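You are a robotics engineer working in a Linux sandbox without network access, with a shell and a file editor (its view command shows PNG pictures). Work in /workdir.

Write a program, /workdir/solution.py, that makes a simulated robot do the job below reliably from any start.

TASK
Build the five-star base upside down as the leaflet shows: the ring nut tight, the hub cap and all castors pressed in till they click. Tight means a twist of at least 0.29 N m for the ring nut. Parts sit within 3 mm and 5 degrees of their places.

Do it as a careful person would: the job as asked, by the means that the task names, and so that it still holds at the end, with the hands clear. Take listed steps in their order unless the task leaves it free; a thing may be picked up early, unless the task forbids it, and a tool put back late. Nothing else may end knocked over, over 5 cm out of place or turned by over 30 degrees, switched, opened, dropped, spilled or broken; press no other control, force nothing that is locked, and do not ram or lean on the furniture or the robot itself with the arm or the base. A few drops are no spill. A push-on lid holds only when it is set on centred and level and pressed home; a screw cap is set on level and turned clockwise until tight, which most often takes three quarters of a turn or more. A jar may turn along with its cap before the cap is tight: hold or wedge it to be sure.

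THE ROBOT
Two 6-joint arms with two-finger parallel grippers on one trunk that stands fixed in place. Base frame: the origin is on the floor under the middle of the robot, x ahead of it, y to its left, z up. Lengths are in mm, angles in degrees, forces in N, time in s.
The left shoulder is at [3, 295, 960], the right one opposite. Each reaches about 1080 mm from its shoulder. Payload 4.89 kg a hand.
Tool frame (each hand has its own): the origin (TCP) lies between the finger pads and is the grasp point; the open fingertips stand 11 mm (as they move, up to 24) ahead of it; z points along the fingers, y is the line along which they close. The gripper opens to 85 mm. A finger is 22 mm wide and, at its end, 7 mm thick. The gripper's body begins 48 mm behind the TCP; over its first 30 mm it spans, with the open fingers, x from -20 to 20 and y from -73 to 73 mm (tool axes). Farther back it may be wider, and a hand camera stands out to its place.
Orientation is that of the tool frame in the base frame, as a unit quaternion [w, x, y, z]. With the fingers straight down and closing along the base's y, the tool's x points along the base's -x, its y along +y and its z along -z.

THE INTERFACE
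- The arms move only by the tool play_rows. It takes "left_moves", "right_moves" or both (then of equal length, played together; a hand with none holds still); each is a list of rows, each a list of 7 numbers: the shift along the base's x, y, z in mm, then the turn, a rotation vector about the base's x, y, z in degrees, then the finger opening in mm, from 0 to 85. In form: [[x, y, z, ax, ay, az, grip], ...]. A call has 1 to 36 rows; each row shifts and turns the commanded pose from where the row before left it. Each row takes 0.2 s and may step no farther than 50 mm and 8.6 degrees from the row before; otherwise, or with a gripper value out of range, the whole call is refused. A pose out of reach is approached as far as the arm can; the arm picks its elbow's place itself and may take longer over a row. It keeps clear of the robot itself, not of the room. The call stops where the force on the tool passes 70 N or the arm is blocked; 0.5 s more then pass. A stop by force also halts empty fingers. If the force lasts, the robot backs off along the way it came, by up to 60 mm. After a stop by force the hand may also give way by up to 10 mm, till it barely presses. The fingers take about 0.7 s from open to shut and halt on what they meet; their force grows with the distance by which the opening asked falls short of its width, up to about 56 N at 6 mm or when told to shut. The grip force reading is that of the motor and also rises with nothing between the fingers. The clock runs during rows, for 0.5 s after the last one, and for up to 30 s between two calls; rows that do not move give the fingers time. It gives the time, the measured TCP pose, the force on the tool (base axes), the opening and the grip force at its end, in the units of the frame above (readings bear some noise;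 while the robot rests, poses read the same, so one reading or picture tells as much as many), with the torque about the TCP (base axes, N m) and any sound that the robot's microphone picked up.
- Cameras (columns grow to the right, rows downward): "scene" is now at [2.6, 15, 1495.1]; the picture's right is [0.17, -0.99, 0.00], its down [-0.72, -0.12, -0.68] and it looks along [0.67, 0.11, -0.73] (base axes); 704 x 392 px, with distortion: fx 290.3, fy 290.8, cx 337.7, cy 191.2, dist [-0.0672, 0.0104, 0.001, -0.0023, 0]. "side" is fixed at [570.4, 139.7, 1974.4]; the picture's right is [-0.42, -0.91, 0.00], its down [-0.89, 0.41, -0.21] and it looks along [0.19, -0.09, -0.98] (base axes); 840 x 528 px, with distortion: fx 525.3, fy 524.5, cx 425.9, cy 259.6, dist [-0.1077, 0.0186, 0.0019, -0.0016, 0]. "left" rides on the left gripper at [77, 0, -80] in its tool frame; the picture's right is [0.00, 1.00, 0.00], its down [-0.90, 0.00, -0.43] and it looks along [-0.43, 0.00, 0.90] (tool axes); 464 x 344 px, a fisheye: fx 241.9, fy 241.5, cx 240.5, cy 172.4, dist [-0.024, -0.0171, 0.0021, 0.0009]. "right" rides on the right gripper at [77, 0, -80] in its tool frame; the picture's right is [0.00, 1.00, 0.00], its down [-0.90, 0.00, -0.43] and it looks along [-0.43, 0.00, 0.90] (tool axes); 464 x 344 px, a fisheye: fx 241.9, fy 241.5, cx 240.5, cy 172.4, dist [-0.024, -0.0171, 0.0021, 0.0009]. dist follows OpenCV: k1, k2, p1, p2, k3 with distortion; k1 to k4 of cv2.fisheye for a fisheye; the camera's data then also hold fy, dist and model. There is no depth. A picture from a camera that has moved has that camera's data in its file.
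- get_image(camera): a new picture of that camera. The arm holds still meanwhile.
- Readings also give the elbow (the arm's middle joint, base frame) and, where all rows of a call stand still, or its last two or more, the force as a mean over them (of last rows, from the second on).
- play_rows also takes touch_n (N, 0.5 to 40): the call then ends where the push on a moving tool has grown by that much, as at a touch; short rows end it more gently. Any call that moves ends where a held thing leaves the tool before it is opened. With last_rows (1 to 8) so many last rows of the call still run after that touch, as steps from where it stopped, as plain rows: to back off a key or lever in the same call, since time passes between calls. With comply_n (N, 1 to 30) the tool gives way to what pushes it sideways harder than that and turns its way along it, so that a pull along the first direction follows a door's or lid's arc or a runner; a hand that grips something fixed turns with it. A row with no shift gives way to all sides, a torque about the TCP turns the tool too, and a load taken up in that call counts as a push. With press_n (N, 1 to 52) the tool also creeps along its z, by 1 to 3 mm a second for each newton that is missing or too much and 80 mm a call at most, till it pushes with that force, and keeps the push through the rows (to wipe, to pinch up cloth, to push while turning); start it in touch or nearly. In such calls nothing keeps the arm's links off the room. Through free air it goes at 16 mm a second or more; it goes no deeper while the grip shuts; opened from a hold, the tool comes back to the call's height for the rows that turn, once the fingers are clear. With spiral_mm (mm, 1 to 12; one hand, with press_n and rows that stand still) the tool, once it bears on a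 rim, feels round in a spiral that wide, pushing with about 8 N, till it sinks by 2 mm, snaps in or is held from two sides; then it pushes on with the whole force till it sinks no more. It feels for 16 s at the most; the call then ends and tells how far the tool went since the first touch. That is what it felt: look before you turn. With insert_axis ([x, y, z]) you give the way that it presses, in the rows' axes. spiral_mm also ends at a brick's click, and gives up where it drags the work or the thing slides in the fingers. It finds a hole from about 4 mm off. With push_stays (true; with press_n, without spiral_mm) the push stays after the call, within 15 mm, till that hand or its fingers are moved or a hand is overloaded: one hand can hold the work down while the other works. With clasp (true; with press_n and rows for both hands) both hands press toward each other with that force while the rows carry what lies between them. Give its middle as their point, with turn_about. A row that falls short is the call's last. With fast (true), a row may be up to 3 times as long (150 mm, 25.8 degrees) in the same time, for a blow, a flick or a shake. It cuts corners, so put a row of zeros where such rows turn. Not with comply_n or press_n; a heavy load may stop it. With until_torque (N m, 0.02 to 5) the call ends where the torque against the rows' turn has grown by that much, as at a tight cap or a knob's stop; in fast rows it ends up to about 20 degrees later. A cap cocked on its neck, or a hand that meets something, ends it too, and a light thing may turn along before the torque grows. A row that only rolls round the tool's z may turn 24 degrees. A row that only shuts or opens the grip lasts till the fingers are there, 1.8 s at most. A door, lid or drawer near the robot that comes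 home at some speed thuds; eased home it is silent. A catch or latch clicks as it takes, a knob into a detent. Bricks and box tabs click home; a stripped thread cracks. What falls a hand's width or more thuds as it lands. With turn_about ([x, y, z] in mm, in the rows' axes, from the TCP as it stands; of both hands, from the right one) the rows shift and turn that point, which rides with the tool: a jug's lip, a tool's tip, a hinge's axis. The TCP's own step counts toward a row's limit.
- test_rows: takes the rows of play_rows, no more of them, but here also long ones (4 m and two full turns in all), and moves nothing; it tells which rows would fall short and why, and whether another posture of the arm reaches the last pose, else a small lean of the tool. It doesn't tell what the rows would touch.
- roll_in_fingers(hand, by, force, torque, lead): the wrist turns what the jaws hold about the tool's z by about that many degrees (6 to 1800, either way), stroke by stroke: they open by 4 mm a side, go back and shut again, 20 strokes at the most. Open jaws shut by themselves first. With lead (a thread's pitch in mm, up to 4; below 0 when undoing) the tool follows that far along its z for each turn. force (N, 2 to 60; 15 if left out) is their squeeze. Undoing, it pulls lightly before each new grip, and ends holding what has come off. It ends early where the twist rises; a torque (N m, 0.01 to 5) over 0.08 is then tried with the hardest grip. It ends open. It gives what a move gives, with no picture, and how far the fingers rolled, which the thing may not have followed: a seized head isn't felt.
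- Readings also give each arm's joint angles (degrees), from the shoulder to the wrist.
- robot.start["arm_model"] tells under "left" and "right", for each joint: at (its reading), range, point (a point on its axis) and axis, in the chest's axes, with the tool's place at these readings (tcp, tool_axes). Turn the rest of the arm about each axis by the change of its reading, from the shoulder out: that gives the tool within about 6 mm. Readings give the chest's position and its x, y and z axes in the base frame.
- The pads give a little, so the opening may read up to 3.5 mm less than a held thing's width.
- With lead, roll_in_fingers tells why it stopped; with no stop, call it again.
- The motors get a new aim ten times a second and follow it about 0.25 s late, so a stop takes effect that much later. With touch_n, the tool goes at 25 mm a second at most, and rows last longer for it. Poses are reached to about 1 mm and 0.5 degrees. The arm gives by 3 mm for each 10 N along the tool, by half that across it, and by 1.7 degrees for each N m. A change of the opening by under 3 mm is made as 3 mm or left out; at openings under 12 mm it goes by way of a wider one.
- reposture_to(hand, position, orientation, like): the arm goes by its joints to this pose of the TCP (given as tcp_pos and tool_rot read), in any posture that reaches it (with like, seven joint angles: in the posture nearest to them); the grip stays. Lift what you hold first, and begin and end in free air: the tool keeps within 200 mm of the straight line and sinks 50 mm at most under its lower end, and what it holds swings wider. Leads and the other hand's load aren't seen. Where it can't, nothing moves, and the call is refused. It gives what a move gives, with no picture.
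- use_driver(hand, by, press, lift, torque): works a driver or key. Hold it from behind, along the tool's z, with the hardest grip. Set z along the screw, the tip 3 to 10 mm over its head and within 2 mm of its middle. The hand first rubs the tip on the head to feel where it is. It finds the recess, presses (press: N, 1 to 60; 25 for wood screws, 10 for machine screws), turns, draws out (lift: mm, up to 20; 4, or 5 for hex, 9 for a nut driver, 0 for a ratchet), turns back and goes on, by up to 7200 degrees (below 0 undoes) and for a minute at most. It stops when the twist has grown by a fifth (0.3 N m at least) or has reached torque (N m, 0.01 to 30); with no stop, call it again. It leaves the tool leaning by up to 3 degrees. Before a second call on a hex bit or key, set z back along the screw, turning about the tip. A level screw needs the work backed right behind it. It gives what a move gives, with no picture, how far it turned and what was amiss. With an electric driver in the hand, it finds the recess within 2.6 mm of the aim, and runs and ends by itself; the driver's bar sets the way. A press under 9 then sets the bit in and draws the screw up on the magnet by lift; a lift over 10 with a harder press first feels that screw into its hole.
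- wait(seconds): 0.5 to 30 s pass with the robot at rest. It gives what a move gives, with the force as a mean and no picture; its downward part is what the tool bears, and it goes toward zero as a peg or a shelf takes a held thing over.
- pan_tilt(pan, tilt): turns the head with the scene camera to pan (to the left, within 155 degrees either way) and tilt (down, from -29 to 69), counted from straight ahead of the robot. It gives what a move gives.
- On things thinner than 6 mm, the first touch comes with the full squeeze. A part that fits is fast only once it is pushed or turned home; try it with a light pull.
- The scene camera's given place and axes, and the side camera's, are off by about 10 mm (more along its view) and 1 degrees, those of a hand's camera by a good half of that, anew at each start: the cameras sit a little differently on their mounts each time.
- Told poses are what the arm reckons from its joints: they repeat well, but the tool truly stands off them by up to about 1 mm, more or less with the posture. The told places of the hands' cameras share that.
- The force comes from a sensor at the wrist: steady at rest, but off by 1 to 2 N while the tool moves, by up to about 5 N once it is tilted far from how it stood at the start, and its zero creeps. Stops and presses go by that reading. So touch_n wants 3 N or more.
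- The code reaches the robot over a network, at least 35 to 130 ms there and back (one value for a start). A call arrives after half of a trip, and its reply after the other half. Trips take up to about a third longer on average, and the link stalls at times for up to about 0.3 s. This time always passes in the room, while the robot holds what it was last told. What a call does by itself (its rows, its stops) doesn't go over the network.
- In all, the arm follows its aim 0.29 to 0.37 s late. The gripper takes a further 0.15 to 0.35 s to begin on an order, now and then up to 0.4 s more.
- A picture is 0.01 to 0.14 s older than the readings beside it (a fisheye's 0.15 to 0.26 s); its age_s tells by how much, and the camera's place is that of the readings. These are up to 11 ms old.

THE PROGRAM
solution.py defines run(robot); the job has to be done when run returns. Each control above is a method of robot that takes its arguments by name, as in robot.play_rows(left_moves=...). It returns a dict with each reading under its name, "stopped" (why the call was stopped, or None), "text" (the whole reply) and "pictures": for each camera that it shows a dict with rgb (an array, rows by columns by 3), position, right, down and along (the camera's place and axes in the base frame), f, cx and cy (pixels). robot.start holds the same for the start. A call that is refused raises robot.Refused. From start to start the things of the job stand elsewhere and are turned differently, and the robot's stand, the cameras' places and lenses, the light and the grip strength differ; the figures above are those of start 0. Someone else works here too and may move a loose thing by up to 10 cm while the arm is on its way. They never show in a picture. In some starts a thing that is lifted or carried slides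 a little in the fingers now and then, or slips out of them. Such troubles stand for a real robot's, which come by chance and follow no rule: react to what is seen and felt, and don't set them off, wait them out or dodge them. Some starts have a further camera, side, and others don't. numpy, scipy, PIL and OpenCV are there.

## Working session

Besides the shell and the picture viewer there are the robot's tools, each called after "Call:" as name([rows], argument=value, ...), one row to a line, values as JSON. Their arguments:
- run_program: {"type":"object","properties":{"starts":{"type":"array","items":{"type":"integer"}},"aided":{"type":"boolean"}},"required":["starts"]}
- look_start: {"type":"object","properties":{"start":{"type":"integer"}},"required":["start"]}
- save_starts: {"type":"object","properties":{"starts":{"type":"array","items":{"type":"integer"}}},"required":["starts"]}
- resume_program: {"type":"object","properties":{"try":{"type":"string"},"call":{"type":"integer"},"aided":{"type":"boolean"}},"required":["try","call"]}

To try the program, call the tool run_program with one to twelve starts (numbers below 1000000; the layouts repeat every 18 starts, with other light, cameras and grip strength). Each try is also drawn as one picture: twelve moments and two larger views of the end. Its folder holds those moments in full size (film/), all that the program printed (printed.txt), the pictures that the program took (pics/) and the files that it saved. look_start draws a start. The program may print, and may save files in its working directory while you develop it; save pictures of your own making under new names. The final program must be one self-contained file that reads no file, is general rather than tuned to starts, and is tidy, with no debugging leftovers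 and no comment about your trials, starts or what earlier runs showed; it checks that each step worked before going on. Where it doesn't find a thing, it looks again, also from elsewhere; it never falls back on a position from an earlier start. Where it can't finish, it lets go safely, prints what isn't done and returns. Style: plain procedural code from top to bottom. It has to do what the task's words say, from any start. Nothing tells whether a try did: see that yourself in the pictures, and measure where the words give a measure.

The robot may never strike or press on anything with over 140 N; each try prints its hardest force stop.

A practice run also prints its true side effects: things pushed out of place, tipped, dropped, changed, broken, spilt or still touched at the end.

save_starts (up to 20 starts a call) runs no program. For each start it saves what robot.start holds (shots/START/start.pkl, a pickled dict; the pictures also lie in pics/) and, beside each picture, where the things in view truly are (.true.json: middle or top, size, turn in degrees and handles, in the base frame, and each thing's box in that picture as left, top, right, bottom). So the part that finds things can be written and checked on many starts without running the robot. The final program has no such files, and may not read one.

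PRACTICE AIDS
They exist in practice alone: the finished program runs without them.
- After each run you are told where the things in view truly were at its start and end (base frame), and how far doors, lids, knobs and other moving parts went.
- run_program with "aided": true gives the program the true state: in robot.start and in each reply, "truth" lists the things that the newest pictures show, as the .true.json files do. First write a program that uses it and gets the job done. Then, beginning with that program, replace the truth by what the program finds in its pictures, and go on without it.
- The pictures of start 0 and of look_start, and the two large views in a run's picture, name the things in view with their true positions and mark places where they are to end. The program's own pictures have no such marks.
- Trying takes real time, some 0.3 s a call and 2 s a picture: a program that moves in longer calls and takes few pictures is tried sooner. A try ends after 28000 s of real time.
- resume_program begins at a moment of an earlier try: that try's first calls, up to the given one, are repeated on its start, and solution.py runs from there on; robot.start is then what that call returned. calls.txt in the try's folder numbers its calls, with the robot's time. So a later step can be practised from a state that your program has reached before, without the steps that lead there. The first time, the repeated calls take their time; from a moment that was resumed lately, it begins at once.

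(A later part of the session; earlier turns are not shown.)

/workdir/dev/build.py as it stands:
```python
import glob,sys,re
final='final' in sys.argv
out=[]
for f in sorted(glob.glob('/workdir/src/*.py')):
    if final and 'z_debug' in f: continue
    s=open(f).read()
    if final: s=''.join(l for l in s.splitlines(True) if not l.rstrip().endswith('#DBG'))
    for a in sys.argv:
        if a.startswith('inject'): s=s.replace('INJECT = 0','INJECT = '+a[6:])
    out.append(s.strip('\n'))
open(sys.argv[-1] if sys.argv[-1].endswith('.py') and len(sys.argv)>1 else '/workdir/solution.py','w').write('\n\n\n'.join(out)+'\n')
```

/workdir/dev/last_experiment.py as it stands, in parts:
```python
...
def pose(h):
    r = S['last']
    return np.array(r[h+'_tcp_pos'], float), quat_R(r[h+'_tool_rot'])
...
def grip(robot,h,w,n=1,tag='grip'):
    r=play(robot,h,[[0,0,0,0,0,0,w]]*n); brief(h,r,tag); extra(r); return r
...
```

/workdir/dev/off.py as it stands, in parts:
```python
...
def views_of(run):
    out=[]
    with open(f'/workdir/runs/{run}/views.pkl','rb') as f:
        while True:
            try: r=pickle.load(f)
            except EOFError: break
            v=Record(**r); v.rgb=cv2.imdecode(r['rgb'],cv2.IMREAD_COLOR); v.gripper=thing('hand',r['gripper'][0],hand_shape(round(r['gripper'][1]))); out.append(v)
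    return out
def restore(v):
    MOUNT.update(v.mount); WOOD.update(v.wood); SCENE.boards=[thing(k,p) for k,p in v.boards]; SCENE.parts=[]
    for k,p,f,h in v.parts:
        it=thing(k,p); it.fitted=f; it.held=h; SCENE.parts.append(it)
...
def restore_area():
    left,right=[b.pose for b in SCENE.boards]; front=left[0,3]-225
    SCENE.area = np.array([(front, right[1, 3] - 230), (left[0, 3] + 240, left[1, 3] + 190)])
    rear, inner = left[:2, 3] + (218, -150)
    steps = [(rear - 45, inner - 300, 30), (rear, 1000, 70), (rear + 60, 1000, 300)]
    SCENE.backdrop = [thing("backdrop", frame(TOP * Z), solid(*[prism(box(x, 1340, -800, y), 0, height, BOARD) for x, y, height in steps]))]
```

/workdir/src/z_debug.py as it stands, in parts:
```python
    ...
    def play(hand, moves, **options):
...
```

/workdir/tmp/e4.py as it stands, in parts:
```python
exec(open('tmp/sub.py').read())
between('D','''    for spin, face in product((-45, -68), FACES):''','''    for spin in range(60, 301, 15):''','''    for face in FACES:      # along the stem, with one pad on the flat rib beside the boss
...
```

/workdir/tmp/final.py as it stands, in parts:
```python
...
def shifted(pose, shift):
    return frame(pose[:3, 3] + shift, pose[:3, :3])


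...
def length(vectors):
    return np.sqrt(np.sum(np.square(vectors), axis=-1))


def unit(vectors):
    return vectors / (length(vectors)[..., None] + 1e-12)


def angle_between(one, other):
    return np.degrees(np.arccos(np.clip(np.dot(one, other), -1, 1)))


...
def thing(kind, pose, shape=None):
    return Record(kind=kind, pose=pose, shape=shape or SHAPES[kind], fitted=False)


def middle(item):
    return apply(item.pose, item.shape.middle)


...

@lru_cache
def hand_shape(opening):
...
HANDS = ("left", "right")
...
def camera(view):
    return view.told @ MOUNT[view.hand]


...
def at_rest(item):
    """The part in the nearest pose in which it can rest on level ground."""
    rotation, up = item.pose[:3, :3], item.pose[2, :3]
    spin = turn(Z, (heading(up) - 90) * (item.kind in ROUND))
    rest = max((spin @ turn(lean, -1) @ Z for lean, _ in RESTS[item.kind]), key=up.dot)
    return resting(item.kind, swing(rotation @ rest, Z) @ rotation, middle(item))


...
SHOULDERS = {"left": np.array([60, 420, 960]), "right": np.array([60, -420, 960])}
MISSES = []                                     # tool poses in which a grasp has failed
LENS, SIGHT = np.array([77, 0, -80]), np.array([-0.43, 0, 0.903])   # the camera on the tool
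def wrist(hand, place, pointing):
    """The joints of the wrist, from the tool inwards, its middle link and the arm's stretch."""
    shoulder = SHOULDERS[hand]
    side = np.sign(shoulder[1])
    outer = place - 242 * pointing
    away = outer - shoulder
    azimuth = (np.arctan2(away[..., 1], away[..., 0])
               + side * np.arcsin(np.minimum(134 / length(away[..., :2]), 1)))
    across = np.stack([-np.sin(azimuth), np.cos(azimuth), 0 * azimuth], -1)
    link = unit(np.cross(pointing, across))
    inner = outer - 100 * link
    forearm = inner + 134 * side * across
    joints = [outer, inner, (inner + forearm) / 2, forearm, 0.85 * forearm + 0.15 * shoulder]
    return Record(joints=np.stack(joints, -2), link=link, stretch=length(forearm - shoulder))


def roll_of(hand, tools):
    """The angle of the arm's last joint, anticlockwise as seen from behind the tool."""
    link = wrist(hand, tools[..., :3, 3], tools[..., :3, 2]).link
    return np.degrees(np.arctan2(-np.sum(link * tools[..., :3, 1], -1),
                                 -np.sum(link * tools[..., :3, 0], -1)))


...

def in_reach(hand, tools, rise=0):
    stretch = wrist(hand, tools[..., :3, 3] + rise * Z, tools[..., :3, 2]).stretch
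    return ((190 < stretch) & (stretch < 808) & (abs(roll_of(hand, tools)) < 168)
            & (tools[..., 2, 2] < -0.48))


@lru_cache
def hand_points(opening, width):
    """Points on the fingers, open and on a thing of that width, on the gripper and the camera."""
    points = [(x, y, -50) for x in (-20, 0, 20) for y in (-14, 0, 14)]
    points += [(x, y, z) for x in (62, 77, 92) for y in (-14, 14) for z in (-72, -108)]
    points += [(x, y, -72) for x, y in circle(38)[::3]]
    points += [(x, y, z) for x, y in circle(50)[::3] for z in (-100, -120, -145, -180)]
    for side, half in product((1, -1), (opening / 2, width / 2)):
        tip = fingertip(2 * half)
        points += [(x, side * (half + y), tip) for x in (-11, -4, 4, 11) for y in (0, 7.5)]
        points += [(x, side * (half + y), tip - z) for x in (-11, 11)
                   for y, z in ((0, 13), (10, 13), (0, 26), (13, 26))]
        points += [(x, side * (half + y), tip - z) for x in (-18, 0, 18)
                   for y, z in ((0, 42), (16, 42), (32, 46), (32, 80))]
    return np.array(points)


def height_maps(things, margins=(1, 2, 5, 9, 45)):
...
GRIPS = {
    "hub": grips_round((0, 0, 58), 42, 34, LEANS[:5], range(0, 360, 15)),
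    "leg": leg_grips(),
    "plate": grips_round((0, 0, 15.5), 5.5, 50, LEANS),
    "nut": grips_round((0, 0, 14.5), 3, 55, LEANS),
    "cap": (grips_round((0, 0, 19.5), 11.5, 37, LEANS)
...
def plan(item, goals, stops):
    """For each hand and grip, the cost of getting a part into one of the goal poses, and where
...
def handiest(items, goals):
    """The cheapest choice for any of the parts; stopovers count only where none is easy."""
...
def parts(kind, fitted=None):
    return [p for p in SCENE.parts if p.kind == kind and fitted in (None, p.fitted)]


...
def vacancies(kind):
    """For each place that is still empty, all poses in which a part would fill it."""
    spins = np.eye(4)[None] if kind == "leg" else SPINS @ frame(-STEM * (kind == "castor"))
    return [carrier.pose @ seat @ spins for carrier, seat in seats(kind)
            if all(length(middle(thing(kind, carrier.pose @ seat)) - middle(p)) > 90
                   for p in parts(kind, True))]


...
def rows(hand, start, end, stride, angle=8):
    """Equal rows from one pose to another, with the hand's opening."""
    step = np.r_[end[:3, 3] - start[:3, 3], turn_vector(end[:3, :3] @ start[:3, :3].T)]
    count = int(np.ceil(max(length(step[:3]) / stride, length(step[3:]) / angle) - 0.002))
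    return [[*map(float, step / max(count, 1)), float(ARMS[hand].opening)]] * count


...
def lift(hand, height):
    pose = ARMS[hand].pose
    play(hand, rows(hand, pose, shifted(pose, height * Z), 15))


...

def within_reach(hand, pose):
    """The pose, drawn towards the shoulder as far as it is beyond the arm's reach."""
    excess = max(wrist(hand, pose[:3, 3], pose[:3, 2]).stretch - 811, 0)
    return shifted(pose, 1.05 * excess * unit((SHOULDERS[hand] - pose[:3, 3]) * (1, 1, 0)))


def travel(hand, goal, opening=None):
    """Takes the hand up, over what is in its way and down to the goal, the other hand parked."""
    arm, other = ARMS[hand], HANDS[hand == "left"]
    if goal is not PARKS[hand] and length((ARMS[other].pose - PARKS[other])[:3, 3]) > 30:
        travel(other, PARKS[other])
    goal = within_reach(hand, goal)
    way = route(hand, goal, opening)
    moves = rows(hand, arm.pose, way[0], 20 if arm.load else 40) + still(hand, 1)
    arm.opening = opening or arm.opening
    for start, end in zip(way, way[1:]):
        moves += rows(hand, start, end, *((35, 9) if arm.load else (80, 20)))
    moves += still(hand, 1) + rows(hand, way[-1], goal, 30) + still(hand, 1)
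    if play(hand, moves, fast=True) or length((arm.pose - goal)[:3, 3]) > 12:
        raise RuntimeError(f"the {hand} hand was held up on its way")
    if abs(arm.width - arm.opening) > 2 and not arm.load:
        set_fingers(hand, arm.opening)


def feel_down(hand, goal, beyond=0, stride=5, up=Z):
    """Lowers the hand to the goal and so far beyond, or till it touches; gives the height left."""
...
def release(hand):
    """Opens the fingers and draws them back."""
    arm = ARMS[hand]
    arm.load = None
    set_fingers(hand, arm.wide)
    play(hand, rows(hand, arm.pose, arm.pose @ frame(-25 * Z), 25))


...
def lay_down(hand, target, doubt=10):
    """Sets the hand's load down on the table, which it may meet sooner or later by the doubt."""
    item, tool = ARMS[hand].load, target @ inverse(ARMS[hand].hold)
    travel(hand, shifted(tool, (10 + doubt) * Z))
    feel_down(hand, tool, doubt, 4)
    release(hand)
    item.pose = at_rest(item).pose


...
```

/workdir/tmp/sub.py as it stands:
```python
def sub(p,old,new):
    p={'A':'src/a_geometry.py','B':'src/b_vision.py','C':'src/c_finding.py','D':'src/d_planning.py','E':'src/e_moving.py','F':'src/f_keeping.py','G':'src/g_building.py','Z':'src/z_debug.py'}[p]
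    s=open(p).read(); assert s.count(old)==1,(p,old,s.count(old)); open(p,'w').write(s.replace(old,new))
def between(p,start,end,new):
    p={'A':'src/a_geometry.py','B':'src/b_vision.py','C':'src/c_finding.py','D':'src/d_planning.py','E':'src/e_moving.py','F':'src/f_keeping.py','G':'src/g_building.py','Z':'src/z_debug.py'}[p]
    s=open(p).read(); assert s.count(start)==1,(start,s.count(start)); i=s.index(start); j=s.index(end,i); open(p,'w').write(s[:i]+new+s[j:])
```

View /workdir/runs/021_start57/film.png

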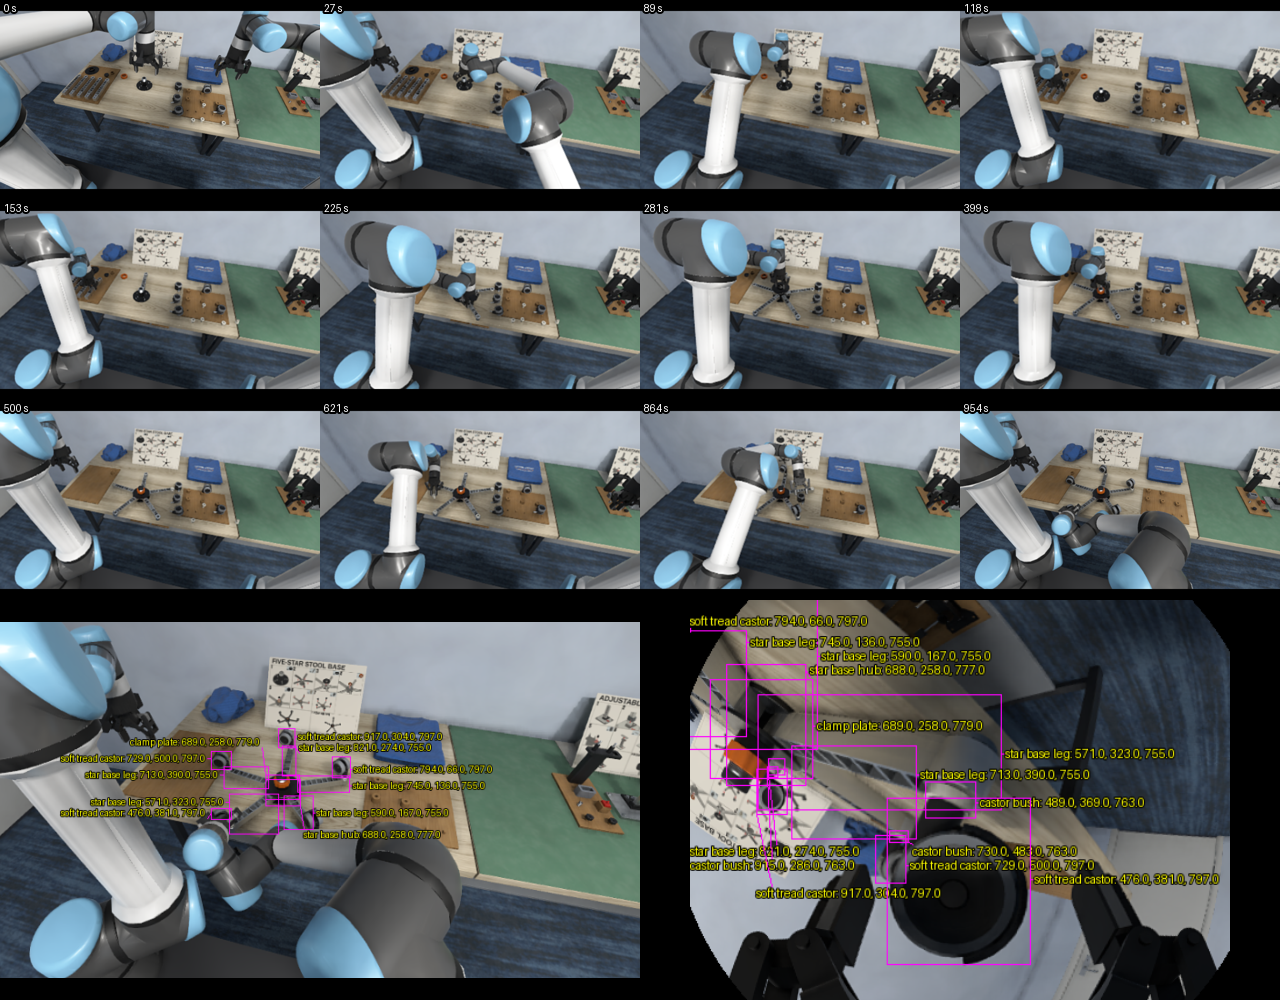

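```bash
cd /workdir; cp -r src tmp/src_v17; cat > tmp/e5.py <<'EOF'
exec(open('tmp/sub.py').read())
sub('D','''    """The joints of the wrist, from the tool inwards, its middle link and the arm's stretch."""''',
'''    """The joints of the wrist, from the tool inwards, its middle link, the arm's stretch and
    the room that is left before the arm folds up or nears the other shoulder."""''')
sub('D','''    return Record(joints=np.stack(joints, -2), link=link, stretch=length(forearm - shoulder))''',
'''    joints, stretch = np.stack(joints, -2), length(forearm - shoulder)
    room = np.minimum(stretch - 190, length(joints - shoulder * (1, -1, 1)).min(-1) - 320)
    return Record(joints=joints, link=link, stretch=stretch, room=room)''')
between('D','''def in_reach(hand''','''@lru_cache''','''def in_reach(hand, tools, rise=0):
    arm = wrist(hand, tools[..., :3, 3] + rise * Z, tools[..., :3, 2])
    return ((arm.stretch < 808) & (arm.room > 0) & (abs(roll_of(hand, tools)) < 168)
            & (tools[..., 2, 2] < -0.48))


''')
sub('D','''        points += [(x, side * (half + y), tip - z) for x in (-18, 0, 18)
                   for y, z in ((0, 42), (16, 42), (32, 46), (32, 80))]
''','''        points += [(x, side * (half + y), tip - z) for x in (-18, 0, 18)
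                   for y, z in ((0, 42), (16, 42), (32, 46))]
        points += [(x, side * y, tip - z) for x in (-14, 0, 14)     # the knuckles stay wide
                   for y, z in ((half / 2 + 50, 70), (68, 94))]
''')
sub('D','''# tool poses in which a grasp has failed''','''# tool poses that aren't to be tried again''')
between('E','''def within_reach(hand''','''def travel(''','''def within_reach(hand, pose):
    """The pose, drawn towards the shoulder or moved ahead as far as the arm needs it."""
    arm = wrist(hand, pose[:3, 3], pose[:3, 2])
    inwards = unit((SHOULDERS[hand] - pose[:3, 3]) * (1, 1, 0))
    return shifted(pose, 1.05 * max(arm.stretch - 811, 0) * inwards + max(-arm.room - 15, 0) * X)


''')
sub('E','''    play(hand, rows(hand, pose, shifted(pose, height * Z), 15))''','''    play(hand, rows(hand, pose, within_reach(hand, shifted(pose, height * Z)), 15))''')
sub('G','''    feel_down(hand, tool, doubt, 4)
    release(hand)
    item.pose = at_rest(item).pose
''','''    early = feel_down(hand, tool, doubt, 4) > 4
    release(hand)
    rest = at_rest(item).pose
    if early or angle_between(item.pose[2, :3], rest[2, :3]) > 15:  # it may fall the wrong way
        MISSES.append(tool)
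    item.pose = rest
''')
EOF
python3 tmp/e5.py; cat > tmp/x13.py <<'EOF'
exec(open('dev/off.py').read())
for run,i in (('021_start57',108),('021_start59',84),('019_start46',96),('017_start41',80),('018_start44',95)):
    V=views_of(run); restore(V[i]); restore_area()
    eye=camera(V[i]); it=min(parts('castor',False),key=lambda p:angle_between(unit(middle(p)-eye[:3,3]),eye[:3,2]))
    vac=min(vacancies('castor'),key=lambda g:g[:,0,3].mean()-0.3*g[:,1,3].mean())
    way=plan(it,vac,0); print(run,vac[:,:3,3].mean(0).round())
    for h,hand in enumerate(HANDS):
        for g in np.argsort(way.ahead[h])[:5]:
            tool=way.targets[h,g]@GRIPS['castor'][g].pose; w=wrist(hand,tool[:3,3],tool[:3,2])
            print('  ',hand,g,round(way.ahead[h,g],1),tool[:3,2].round(2),'roll',round(roll_of(hand,tool)),'room',round(w.room),'stretch',round(w.stretch))
    c=handiest([it],vac); print('  ->',c.hand,round(c.cost,1),c.direct)
V=views_of('021_start64'); restore(V[49]); restore_area(); it=parts('leg',False)[0]; goals=np.concatenate(vacancies('leg'))
for k in range(4):
    c=handiest([it],goals); tool=c.target@c.grip.pose; print(c.hand,round(c.cost,1),tool[:3,3].round(),tool[:3,2].round(2),middle(thing('leg',c.target)).round()); MISSES.append(tool)
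EOF
timeout 560 python3 tmp/x13.py
```

```text
021_start57 [488. 370. 811.]
   left 0 0.0 [ 0.  0. -1.] roll 4 room 154 stretch 344
   left 1 0.3 [ 0.25  0.07 -0.97] roll 5 room 88 stretch 278
   left 2 1.5 [ 0.48  0.14 -0.87] roll 5 room 33 stretch 223
   left 4 2.1 [-0.25 -0.07 -0.97] roll 4 room 222 stretch 412
   left 5 2.5 [-0.48 -0.14 -0.87] roll 3 room 289 stretch 479
   right 1 0.3 [ 0.13  0.23 -0.97] roll 8 room 71 stretch 750
   right 0 0.8 [ 0.  0. -1.] roll -111 room 96 stretch 785
   right 2 1.5 [ 0.24  0.44 -0.87] roll 8 room 66 stretch 696
   right 4 2.5 [-0.13  0.22 -0.97] roll -107 room 137 stretch 753
   right 5 2.8 [-0.36  0.35 -0.87] roll -87 room 194 stretch 764
  -> right 4.2 True
021_start59 [486. 332. 811.]
   left 0 0.0 [ 0.  0. -1.] roll 5 room 157 stretch 347
   left 1 0.3 [ 0.26  0.05 -0.97] roll 5 room 92 stretch 282
   left 2 1.5 [ 0.49  0.1  -0.87] roll 6 room 38 stretch 228
   left 4 2.1 [-0.25 -0.05 -0.97] roll 4 room 226 stretch 416
   left 5 2.5 [-0.49 -0.1  -0.87] roll 3 room 292 stretch 482
   right 0 0.1 [ 0.  0. -1.] roll -54 room 108 stretch 769
   right 1 0.3 [ 0.14  0.22 -0.97] roll 5 room 81 stretch 715
   right 2 1.5 [ 0.28  0.42 -0.87] roll 5 room 76 stretch 661
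   right 4 2.4 [-0.21  0.14 -0.97] roll -79 room 164 stretch 758
   right 5 2.7 [-0.41  0.28 -0.87] roll -74 room 213 stretch 760
  -> right 10.8 False
019_start46 [494. 330. 811.]
   left 0 0.0 [ 0.  0. -1.] roll -6 room 167 stretch 357
   left 1 0.3 [ 0.26 -0.   -0.97] roll -7 room 97 stretch 287
   left 2 1.5 [ 0.5  -0.   -0.87] roll -7 room 38 stretch 228
   left 4 2.1 [-0.26  0.   -0.97] roll -5 room 238 stretch 428
   left 5 2.5 [-0.48 -0.12 -0.87] roll 6 room 297 stretch 487
   right 0 0.1 [ 0.  0. -1.] roll -50 room 115 stretch 772
   right 1 0.3 [ 0.18  0.18 -0.97] roll -7 room 80 stretch 718
   right 2 1.5 [ 0.36  0.35 -0.87] roll -6 room 64 stretch 667
   right 4 2.3 [-0.22  0.13 -0.97] roll -75 room 172 stretch 765
   right 5 2.8 [-0.43  0.25 -0.87] roll -70 room 223 stretch 773
  -> left 4.2 True
017_start41 [488. 366. 811.]
   left 0 0.0 [ 0.  0. -1.] roll 6 room 154 stretch 344
   left 1 0.3 [ 0.25  0.08 -0.97] roll 7 room 89 stretch 279
   left 2 1.5 [ 0.48  0.15 -0.87] roll 7 room 35 stretch 225
   left 4 2.1 [-0.25 -0.08 -0.97] roll 5 room 222 stretch 412
   left 5 2.5 [-0.48 -0.15 -0.87] roll 4 room 287 stretch 477
   right 1 0.3 [ 0.18  0.19 -0.97] roll -6 room 63 stretch 747
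   right 0 0.7 [ 0.  0. -1.] roll -109 room 97 stretch 781
   right 2 1.5 [ 0.34  0.37 -0.87] roll -6 room 46 stretch 696
   right 4 2.5 [-0.19  0.18 -0.97] roll -90 room 149 stretch 773
   right 5 2.8 [-0.37  0.34 -0.87] roll -86 room 196 stretch 763
  -> right 10.7 False
018_start44 [500. 375. 811.]
   left 0 0.0 [ 0.  0. -1.] roll 5 room 164 stretch 354
   left 1 0.3 [ 0.25  0.07 -0.97] roll 5 room 99 stretch 289
   left 2 1.5 [ 0.48  0.14 -0.87] roll 6 room 44 stretch 234
   left 4 2.1 [-0.25 -0.07 -0.97] roll 4 room 233 stretch 423
   left 5 2.5 [-0.48 -0.14 -0.87] roll 3 room 299 stretch 489
   right 1 0.3 [ 0.18  0.19 -0.97] roll -6 room 69 stretch 761
   right 0 1.1 [ 0.  0. -1.] roll -110 room 104 stretch 795
   right 2 1.5 [ 0.34  0.36 -0.87] roll -6 room 49 stretch 710
   right 4 2.5 [-0.13  0.22 -0.97] roll -106 room 145 stretch 764
   right 3 2.9 [ 0.49  0.51 -0.71] roll -5 room 44 stretch 677
  -> right 6.8 True
left 21.7 [620. 437. 781.] [ 0.41 -0.71 -0.57] [631. 418. 766.]
left 22.0 [692. 424. 781.] [ 0.71 -0.41 -0.57] [711. 413. 766.]
left 22.1 [722. 432. 781.] [-0.41 -0.71 -0.57] [711. 413. 766.]
left 22.1 [642. 437. 781.] [-0.41 -0.71 -0.57] [631. 418. 766.]
```

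```bash
cd /workdir && wc -l src/* && grep -n "INJECT" src/z_debug.py | head && python3 dev/build.py && ls runs | tail -12
```

```text
  267 src/a_geometry.py
  168 src/b_vision.py
  273 src/c_finding.py
  383 src/d_planning.py
  168 src/e_moving.py
  162 src/f_keeping.py
  362 src/g_building.py
  106 src/z_debug.py
 1889 total
23:        if not INJECT or step.kind not in ("bush", "castor", "cap"): raise KeyError("debug abort")
27:INJECT = 0
28:if INJECT == 3:
57:if INJECT == 4:
79:if INJECT in (1, 2):
86:        if not DEBUG.moved and not hub.fitted and INJECT > 1: site = shifted(site, np.array([45, -65, 0]))
020_start43
020_start46
020_start50
021_start54
021_start55
021_start56
021_start57
021_start58
021_start59
021_start60
021_start64
mock
```

```bash
cd /workdir && cat tmp/e5.py
```

```text
exec(open('tmp/sub.py').read())
sub('D','''    """The joints of the wrist, from the tool inwards, its middle link and the arm's stretch."""''',
'''    """The joints of the wrist, from the tool inwards, its middle link, the arm's stretch and
    the room that is left before the arm folds up or nears the other shoulder."""''')
sub('D','''    return Record(joints=np.stack(joints, -2), link=link, stretch=length(forearm - shoulder))''',
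'''    joints, stretch = np.stack(joints, -2), length(forearm - shoulder)
    room = np.minimum(stretch - 190, length(joints - shoulder * (1, -1, 1)).min(-1) - 320)
    return Record(joints=joints, link=link, stretch=stretch, room=room)''')
between('D','''def in_reach(hand''','''@lru_cache''','''def in_reach(hand, tools, rise=0):
    arm = wrist(hand, tools[..., :3, 3] + rise * Z, tools[..., :3, 2])
    return ((arm.stretch < 808) & (arm.room > 0) & (abs(roll_of(hand, tools)) < 168)
            & (tools[..., 2, 2] < -0.48))


''')
sub('D','''        points += [(x, side * (half + y), tip - z) for x in (-18, 0, 18)
                   for y, z in ((0, 42), (16, 42), (32, 46), (32, 80))]
''','''        points += [(x, side * (half + y), tip - z) for x in (-18, 0, 18)
                   for y, z in ((0, 42), (16, 42), (32, 46))]
        points += [(x, side * y, tip - z) for x in (-14, 0, 14)     # the knuckles stay wide
                   for y, z in ((half / 2 + 50, 70), (68, 94))]
''')
sub('D','''# tool poses in which a grasp has failed''','''# tool poses that aren't to be tried again''')
between('E','''def within_reach(hand''','''def travel(''','''def within_reach(hand, pose):
    """The pose, drawn towards the shoulder or moved ahead as far as the arm needs it."""
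    arm = wrist(hand, pose[:3, 3], pose[:3, 2])
    inwards = unit((SHOULDERS[hand] - pose[:3, 3]) * (1, 1, 0))
    return shifted(pose, 1.05 * max(arm.stretch - 811, 0) * inwards + max(-arm.room - 15, 0) * X)


''')
sub('E','''    play(hand, rows(hand, pose, shifted(pose, height * Z), 15))''','''    play(hand, rows(hand, pose, within_reach(hand, shifted(pose, height * Z)), 15))''')
sub('G','''    feel_down(hand, tool, doubt, 4)
    release(hand)
    item.pose = at_rest(item).pose
''','''    early = feel_down(hand, tool, doubt, 4) > 4
    release(hand)
    rest = at_rest(item).pose
    if early or angle_between(item.pose[2, :3], rest[2, :3]) > 15:  # it may fall the wrong way
        MISSES.append(tool)
    item.pose = rest
''')
```

```bash
cd /workdir && (timeout 550 python3 dev/mock.py 8 > tmp/m8.txt 2>&1 &) ; timeout 550 python3 dev/mock.py 10 > tmp/m10.txt 2>&1; sleep 5; tail -n 8 tmp/m8.txt tmp/m10.txt
```

```text
==> tmp/m8.txt <==
HIT 516.4 left leg -5.0
517 released left bush gap 0.0 err 0.05 tilt 0.1
548 released right castor gap 0.0 err 0.37 tilt 0.3
581 released right castor gap 0.0 err 0.12 tilt 0.1
608 released left castor gap 0.0 err None tilt 90.0
634 released left castor gap 0.0 err 0.16 tilt 0.1
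654 released left castor gap 0.0 err None tilt 90.0
680 released left castor gap 0.0 err 0.16 tilt 0.2

==> tmp/m10.txt <==
591 released left castor gap 0.0 err 0.13 tilt 0.1
616 released right castor gap 0.0 err None tilt 90.0
647 released left castor gap 0.0 err 0.23 tilt 0.1
671 released right castor gap 0.0 err None tilt 90.0
702 released left castor gap 0.0 err 0.16 tilt 0.1
The base is built.
t 710.6000000000226
real 168.10179114341736
```

```bash
cd /workdir && cat src/a_geometry.py src/e_moving.py
```

```text
"""Builds the five-star base upside down, in the order of the leaflet.

Every part is a small model of convex prisms. The hand cameras find the parts by these models,
and the same models keep the hands clear. Lengths are in mm, angles in degrees, forces in N.
"""
from collections import Counter
from functools import lru_cache, partial
from itertools import cycle, product
from operator import attrgetter, itemgetter
from types import SimpleNamespace as Record

import cv2
import numpy as np

# ---------------------------------------------------------------------------------- geometry

X, Y, Z = np.eye(3)
first = itemgetter(0)


def turn(axis, degrees):
    """The rotation matrix about an axis."""
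    return cv2.Rodrigues(np.radians(degrees) * np.asarray(axis, float))[0]


def turn_vector(rotation):
    """The rotation vector of a rotation matrix, in degrees."""
    return np.degrees(cv2.Rodrigues(np.ascontiguousarray(rotation))[0].ravel())


def swing(start, end):
    """The smallest rotation that takes one unit vector to another."""
    axis = np.cross(start, end)
    return turn(unit(axis), np.degrees(np.arctan2(length(axis), np.dot(start, end))))


def frame(place=(0, 0, 0), rotation=np.eye(3)):
    pose = np.eye(4)
    pose[:3, :3], pose[:3, 3] = rotation, place
    return pose


def inverse(pose):
    return frame(-pose[:3, :3].T @ pose[:3, 3], pose[:3, :3].T)


def shifted(pose, shift):
    return frame(pose[:3, 3] + shift, pose[:3, :3])


def turned(pose, rotation, pivot):
    return frame(pivot, rotation) @ shifted(pose, -pivot)


def apply(pose, points):
    return points @ pose[:3, :3].T + pose[:3, 3]


def length(vectors):
    return np.sqrt(np.sum(np.square(vectors), axis=-1))


def unit(vectors):
    return vectors / (length(vectors)[..., None] + 1e-12)


def angle_between(one, other):
    return np.degrees(np.arccos(np.clip(np.dot(one, other), -1, 1)))


def heading(vector):
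    return np.degrees(np.arctan2(vector[1], vector[0]))


def level_move(start, end):
    """The slide and turn on the table that takes one pose to another."""
    rotation = turn(Z, heading((end @ inverse(start))[:3, 0]))
    return shifted(turned(np.eye(4), rotation, start[:3, 3]), (end - start)[:3, 3] * (1, 1, 0))


def wrapped(angle, period=360):
    return (angle + period / 2) % period - period / 2


# ------------------------------------------------------------------------------------ models

TABLE, BOARD, BLACK, GREY, ALLOY, MIRROR, PALE, POCKET, HOLE, WHITE, ORANGE, HAND = range(12)
SHINY = -1                              # looks like alloy where it faces up, else like a mirror
# How each paint may look: its least and most brightness and its warmth of colour (the table has
# 1 of each), then how far it passes for colourless, dark, white and orange.
LOOKS = np.array([(0.6, 1.0, 1, 0, 0, 0, 0), (0.35, 0.55, 1.2, 0, 0, 0, 0),
                  (0.05, 0.3, 0, 1, 1, 0, 0), (0.35, 0.8, 0, 1, 0.1, 0, 0),
                  (0.45, 1.3, 0, 1, 0, 0.3, 0), (0.1, 1.3, np.nan, 0, 0, 0, 0),
                  (0.1, 1.3, np.nan, 0.7, 0, 0.4, 0), (0.2, 0.44, 0, 1, 0.4, 0, 0),
                  (0, 0.04, np.nan, 0.7, 0.4, 0, 0), (1.01, 1.4, 0.3, 0.9, 0, 0.9, 0),
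                  (0.32, 0.7, 3, 0, 0, 0, 1), (0.05, 0.7, 0, 0, 0, 0, 0)])


def prism(outline, low, high, paint, sides=None, pose=np.eye(4)):
    """A convex outline (anticlockwise) drawn out from low to high along the pose's z."""
    outline = np.asarray(outline, float)
    count = len(outline)
    lower, upper = (np.c_[outline, np.full(count, z)] for z in (low, high))
    normals = np.r_[unit(np.cross(np.roll(lower, -1, 0) - lower, Z)), [-Z, Z]] @ pose[:3, :3].T
    lower, upper = apply(pose, lower), apply(pose, upper)
    edges = []
    for i in range(count):
        j = (i + 1) % count
        edges.append((upper[i], upper[j], normals[i], normals[-1]))
        if high - low > 0.5:
            edges.append((lower[i], lower[j], normals[i], normals[-2]))
            edges.append((lower[j], upper[j], normals[i], normals[j]))
    samples = []
    for start, end, one, other in edges:
        pieces = max(1, round(length(end - start) / 3.5))
        samples += [(start + (end - start) * (k + 0.5) / pieces, unit(end - start), one, other)
                    for k in range(pieces)]
    return Record(normals=normals, offsets=np.sum(normals * np.r_[lower, lower[:1], upper[:1]], 1),
                  paints=[paint if sides is None else sides] * count + [paint] * 2,
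                  samples=np.array(samples), corners=np.r_[lower, upper])


def circle(radius, x=0, y=0):
    count = 2 * int(np.clip(3.6 * np.sqrt(radius), 5, 30))
    angles = np.arange(count) * 2 * np.pi / count
    radius *= 1 + (np.pi / count) ** 2 / 3
    return np.c_[x + radius * np.cos(angles), y + radius * np.sin(angles)]


def taper(start, end, half_start, half_end):
    return [(start, -half_start), (end, -half_end), (end, half_end), (start, half_start)]


def box(x0, x1, y0, y1):
    return [(x0, y0), (x1, y0), (x1, y1), (x0, y1)]


def mark(outline, height, paint, pose=np.eye(4)):
    """A flat patch on a face: the mouth of a hole or of a pocket."""
    return prism(outline, height - 0.1, height + 0.1, paint, pose=pose)


def solid(*prisms, middle=None):
    corners = np.concatenate([p.corners for p in prisms])
    middle = (corners.min(0) + corners.max(0)) / 2 if middle is None else np.array(middle, float)
    samples = np.concatenate([p.samples for p in prisms])
    return Record(normals=np.concatenate([p.normals for p in prisms]).astype(np.float32),
                  offsets=np.concatenate([p.offsets for p in prisms]).astype(np.float32),
                  paints=np.concatenate([p.paints for p in prisms]),
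                  firsts=np.cumsum([0] + [len(p.paints) for p in prisms[:-1]]),
                  prisms=prisms, samples=samples, corners=corners, middle=middle,
                  radius=length(corners - middle).max())


def rail(x):
    """Half the width of a leg's beam, x from its first hole."""
    return 15.1 - (x - 30) * 0.0186


PIN, SOCKET = 34.4, 194.4   # from the hub's axis to a leg's first hole, and on to its socket
STEM = np.array([20, 0, -56.4])         # the tip of a castor's stem, from between its wheels
STAR = [turn(Z, 72 * k) for k in range(5)]
FLIP = frame(rotation=turn(X, 180))
AXLE = frame(rotation=turn(X, -90))
HOOD = [(28 * np.cos(a), 28 * np.sin(a)) for a in np.radians(np.linspace(66, 207, 12))]

# Each part has z up as it sits in the finished base, and its origin on its axis.
SHAPES = {
    "hub": solid(prism(circle(62), 0, 4, BLACK), prism(circle(17.1), 4, 49.5, BLACK),
                 prism(circle(17.1), 49.5, 71.3, ALLOY), mark(circle(11.6), 73.3, HOLE),
                 *[prism(circle(3.2, *(spoke @ X * radius)[:2]), 4, 19.6, SHINY)
                   for spoke in STAR for radius in (PIN, PIN + 18.1)]),
    "leg": solid(prism(taper(-10, 30.2, 13, 13), 5, 29.8, SHINY),
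                 prism(taper(30, 186, rail(30), rail(186)), 6, 29.8, SHINY),
                 prism(taper(30, 186, 9, 7), 0, 6, SHINY),
                 prism(circle(16, SOCKET), 5, 29.8, SHINY), prism(circle(12, SOCKET), 0, 5, SHINY),
                 mark(circle(8.45, SOCKET), 29.8, POCKET),
                 *[mark(circle(3.8, x), height, HOLE, face)
                   for x in (0, 18.1) for height, face in ((29.8, np.eye(4)), (-5, FLIP))],
                 *[mark(taper(x, min(x + 16.3, 179), rail(x) - 3.25, rail(x + 16) - 3.25), 29.8,
                        POCKET) for x in 33.5 + 19.4 * np.arange(8)]),
    "plate": solid(prism(circle(59.6), 0, 3.4, BLACK), prism(circle(24.9), 3.4, 17.8, BLACK),
                   mark(circle(17.6), 17.8, MIRROR)),
    "nut": solid(prism(circle(27.3), 0, 17.6, ORANGE), mark(circle(17.7), 17.6, MIRROR),
                 mark(circle(17.7), 0, MIRROR, FLIP)),
    "cap": solid(prism(circle(10), 0, 10.5, BLACK), prism(circle(18.6), 10.5, 21, BLACK)),
    "bush": solid(prism(circle(7.85), 0, 20, WHITE, PALE),
                  prism(circle(11.9), 20, 27, WHITE, PALE),
                  mark(circle(5.6), 27, HOLE), mark(circle(5.6), 0, HOLE, FLIP)),
    "castor": solid(prism(circle(24.7), 6.7, 20.6, GREY, pose=AXLE),
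                    prism(circle(24.7), -20.6, -6.7, GREY, pose=AXLE),
                    prism(circle(18.95), -21.5, 21.5, BLACK, pose=AXLE),
                    prism(HOOD, -20, 20, BLACK, pose=AXLE),
                    prism(circle(9.1, STEM[0]), -36, -5, BLACK),
                    prism(circle(5.1, STEM[0]), STEM[2], -36, ALLOY, PALE), middle=(0, 0, 0)),
    "leg board": solid(prism(box(-203, 203, -150, 150), 0, 9, BOARD),
                       prism(circle(16, 130, -108), 9, 22, BOARD)),
    "castor board": solid(prism(box(-129, 129, -151, 151), 0, 9, BOARD),
                          *[prism(circle(14, x, y), 9, 31, BOARD)
                            for x, y in ((95, 113), (95, 13), (10, 113), (10, 13), (10, -87))],
                          *[prism(circle(5, -80, y), 9, 27, BOARD) for y in range(-110, 120, 56)]),
}


def thing(kind, pose, shape=None):
    return Record(kind=kind, pose=pose, shape=shape or SHAPES[kind], fitted=False)


def middle(item):
    return apply(item.pose, item.shape.middle)


def corners(item):
    return apply(item.pose, item.shape.corners)


def skin(item):
    """Points on a part, in its own frame."""
    return item.shape.samples[::4, 0]


def blocks(items, floor=0):
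    """The corners of each prism of the things that stands higher than the floor."""
    every = (apply(item.pose, part.corners) for item in items for part in item.shape.prisms)
    return [block for block in every if block[:, 2].max() > floor]


def cast(items, eye, rays):
    """Distance, paint and surface normal where each unit ray from the eye first meets a thing."""
    far, paint, normal = np.full(len(rays), np.inf), np.full(len(rays), TABLE), 0 * rays + Z
    for item in items:
        shape, towards = item.shape, middle(item) - eye
        near = np.flatnonzero(towards @ towards - (rays @ towards) ** 2 < shape.radius ** 2)
        if not len(near):
            continue
        slope = (rays[near] @ item.pose[:3, :3]).astype(np.float32) @ shape.normals.T
        room = shape.offsets - shape.normals @ apply(inverse(item.pose), eye).astype(np.float32)
        reach = room / np.where(slope == 0, np.float32(1e-9), slope)
        entries = np.where(slope < 0, reach, -np.inf)
        enter = np.maximum.reduceat(entries, shape.firsts, axis=1)
        leave = np.minimum.reduceat(np.where(slope < 0, np.inf, reach), shape.firsts, axis=1)
        enter = np.where((enter < leave) & (enter > 0), enter, np.inf).min(1)
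        hit = enter < far[near]
        face = np.argmax(entries[hit] == enter[hit, None], axis=1)
        near = near[hit]
        far[near], paint[near] = enter[hit], shape.paints[face]
        normal[near] = shape.normals[face] @ item.pose[:3, :3].T
    return far, np.where(paint == SHINY, np.where(normal[:, 2] > 0.7, ALLOY, MIRROR), paint), normal


def fingertip(opening):
    """How far the fingertips stand ahead of the TCP."""
    return np.sqrt(57.15 ** 2 - (opening / 2 - 5.1) ** 2) - 32.2


@lru_cache
def hand_shape(opening):
    """The fingers, their links and the gripper's body in the tool frame."""
    half, tip = opening / 2, fingertip(opening)
    parts = [prism(circle(38), -150, -72, HAND), prism(box(-20, 20, -14, 14), -72, -50, HAND)]
    for side in (1, -1):
        pose = frame(rotation=np.array([side * Y, Z, side * X]).T)
        pad = [(half, tip), (half, tip - 38), (half + 15, tip - 38), (half + 7.5, tip)]
        link = [(half + 6, tip - 38), (half, tip - 45), (5, -75), (50, -92),
                (half + 32, tip - 53), (half + 28, tip - 44)]
        parts += [prism(pad, -11, 11, HAND, pose=pose), prism(link, -18, 18, HAND, pose=pose)]
    return solid(*parts)
# ------------------------------------------------------------------------------------ moving

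ROBOT = Record(link=None, clicks=0, misses=0)
# For each arm: its readings, the opening asked for, the one with which it lets go, what it holds
# and the pose of that in the tool frame.
ARMS = {hand: Record(pose=None, width=85, twist=0, opening=85, wide=85, load=None, hold=None)
        for hand in HANDS}
PARKS = {"left": frame((560, 640, 1000), DOWN), "right": frame((560, -560, 1000), DOWN)}


def note(reply):
    """Keeps the readings of a reply, and moves what a hand holds along with it."""
    for hand, arm in ARMS.items():
        w, *axis = reply[hand + "_tool_rot"]
        angle = 2 * np.degrees(np.arctan2(length(np.array(axis)), w))
        arm.pose = frame(reply[hand + "_tcp_pos"], turn(unit(np.array(axis)), angle))
        arm.width, arm.twist = reply[hand + "_gripper_width"], reply[hand + "_moment"][2]
        if arm.load:
            arm.load.pose = arm.pose @ arm.hold
    heard = [line for line in reply.get("text", "").splitlines() if line.startswith("heard")]
    ROBOT.clicks += any("snap" in line or "click" in line for line in heard)


def rows(hand, start, end, stride, angle=8):
    """Equal rows from one pose to another, with the hand's opening."""
    step = np.r_[end[:3, 3] - start[:3, 3], turn_vector(end[:3, :3] @ start[:3, :3].T)]
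    count = int(np.ceil(max(length(step[:3]) / stride, length(step[3:]) / angle) - 0.002))
    return [[*map(float, step / max(count, 1)), float(ARMS[hand].opening)]] * count


def still(hand, count):
    return [[0, 0, 0, 0, 0, 0, float(ARMS[hand].opening)]] * count


def play(hand, moves, **options):
    """Plays rows with one hand; gives why they were stopped, if they were."""
    arm, stopped = ARMS[hand], None
    while moves and not stopped:
        reply = ROBOT.link.play_rows(**{hand + "_moves": moves[:36]}, **options)
        note(reply)
        trace_reply(hand, moves[:36], options, reply)  #DBG
        moves, stopped = moves[36:], reply["stopped"]
    if arm.load and (arm.width < 8 or "left the tool" in (stopped or "")):
        lost, arm.load = arm.load, None
        forget(lost)
        raise RuntimeError(f"the {lost.kind} slipped out of the fingers")
    return stopped


def set_fingers(hand, opening):
    ARMS[hand].opening = opening
    play(hand, still(hand, 1))


def bulk(hand, opening):
    """Points on the hand and on its load in the tool frame, now and at another opening."""
    arm = ARMS[hand]
    points = hand_points(round(opening or arm.width), round(arm.width))
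    return np.r_[points, apply(arm.hold, skin(arm.load))] if arm.load else points


def lift(hand, height):
    pose = ARMS[hand].pose
    play(hand, rows(hand, pose, within_reach(hand, shifted(pose, height * Z)), 15))


def route(hand, goal, opening):
    """Tool poses from above the hand's pose to above the goal, clear of all that is known."""
    start = ARMS[hand].pose
    shift, bend = (goal - start)[:3, 3], turn_vector(swing(start[:3, 2], goal[:3, 2]))
    roll, last = roll_of(hand, start), roll_of(hand, goal)
    count = int(max(length(shift) / 65, (abs(last - roll) + length(bend)) / 15)) + 1
    way = np.array([tool_at(hand, start[:3, 3] + share * shift, turn(bend, share) @ start[:3, 2],
                            roll + share * (last - roll))
                    for share in np.linspace(0, 1, 2 * count + 1)])
    heights = height_maps(surroundings(ARMS[hand].load), (18, 45))
    if count > 2 and not ARMS[hand].load:       # high enough for parts that aren't known
        heights[18] = np.maximum(heights[18], TOP + 72)
    joints = wrist(hand, way[:, :3, 3], way[:, :3, 2]).joints
    level = way[:, 2, 3] + np.maximum(sunk(heights[18], carried(way, bulk(hand, opening))) + 24,
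                                      np.maximum(sunk(heights[45], joints - 70 * Z), 0))
    level = np.max([level, np.r_[level[1:], 0], np.r_[0, level[:-1]]], axis=0)
    rising, falling = np.maximum.accumulate(level), np.maximum.accumulate(level[::-1])[::-1]
    way[:, 2, 3] = np.minimum(rising, falling)
    return [within_reach(hand, pose) for pose in way[::2]]


def within_reach(hand, pose):
    """The pose, drawn towards the shoulder or moved ahead as far as the arm needs it."""
    arm = wrist(hand, pose[:3, 3], pose[:3, 2])
    inwards = unit((SHOULDERS[hand] - pose[:3, 3]) * (1, 1, 0))
    return shifted(pose, 1.05 * max(arm.stretch - 811, 0) * inwards + max(-arm.room - 15, 0) * X)


def travel(hand, goal, opening=None):
    """Takes the hand up, over what is in its way and down to the goal, the other hand parked."""
    arm, other = ARMS[hand], HANDS[hand == "left"]
    if goal is not PARKS[hand] and length((ARMS[other].pose - PARKS[other])[:3, 3]) > 30:
        travel(other, PARKS[other])
    goal = within_reach(hand, goal)
    way = route(hand, goal, opening)
    moves = rows(hand, arm.pose, way[0], 20 if arm.load else 40) + still(hand, 1)
    arm.opening = opening or arm.opening
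    for start, end in zip(way, way[1:]):
        moves += rows(hand, start, end, *((35, 9) if arm.load else (80, 20)))
    moves += still(hand, 1) + rows(hand, way[-1], goal, 30) + still(hand, 1)
    if play(hand, moves, fast=True) or length((arm.pose - goal)[:3, 3]) > 12:
        raise RuntimeError(f"the {hand} hand was held up on its way")
    if abs(arm.width - arm.opening) > 2 and not arm.load:
        set_fingers(hand, arm.opening)


def feel_down(hand, goal, beyond=0, stride=5, up=Z):
    """Lowers the hand to the goal and so far beyond, or till it touches; gives the height left."""
    arm = ARMS[hand]
    above = shifted(goal, (arm.pose - goal)[2, 3] * up / up[2])
    play(hand, rows(hand, arm.pose, above, 5, 2)
         + rows(hand, above, shifted(goal, -beyond * Z), stride), touch_n=5)
    return (arm.pose - goal)[2, 3]


def hover(hand, tool, opening):
    """Takes the hand to just above all that lies round a tool pose."""
    points = apply(tool, hand_points(opening, opening))
    above = sunk(height_maps(surroundings(), (9,))[9], points) + 6
    travel(hand, shifted(tool, above * Z), opening)


def grasp(hand, tool, grip, leeway=4):
    """Comes down to the tool pose and shuts the fingers on what is there."""
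    arm = ARMS[hand]
    ROBOT.misses += 1
    MISSES.append(tool)
    hover(hand, tool, grip.opening)
    along_pads = Z - tool[2, 1] * tool[:3, 1]
    if all(feel_down(hand, tool, up=along_pads) > 3 for _ in range(2)):
        raise RuntimeError("the fingers met something on their way down")
    arm.wide, arm.idle_twist = grip.opening, arm.twist
    set_fingers(hand, 0)
    if arm.width < 8 or not -2 - leeway < arm.width - grip.width < leeway:
        release(hand)
        raise RuntimeError("the part wasn't between the fingers")
    ROBOT.misses = 0
    MISSES.pop()


def release(hand):
    """Opens the fingers and draws them back."""
    arm = ARMS[hand]
    arm.load = None
    set_fingers(hand, arm.wide)
    play(hand, rows(hand, arm.pose, arm.pose @ frame(-25 * Z), 25))


def look(hand):
    arm = ARMS[hand]
    view = new_view(hand, ROBOT.link.get_image(camera=hand)["pictures"][hand], arm.pose, arm.width)
    trace_view(view)  #DBG
    return view


def look_at(hand, point, like, distance):
    """A view of the point, in a list that is empty if the hand can't take one."""
    pose = viewpoint(hand, point, like, distance)
    if pose is None:
        return []
    travel(hand, pose, None if ARMS[hand].load else 85)
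    return [look(hand)]
```

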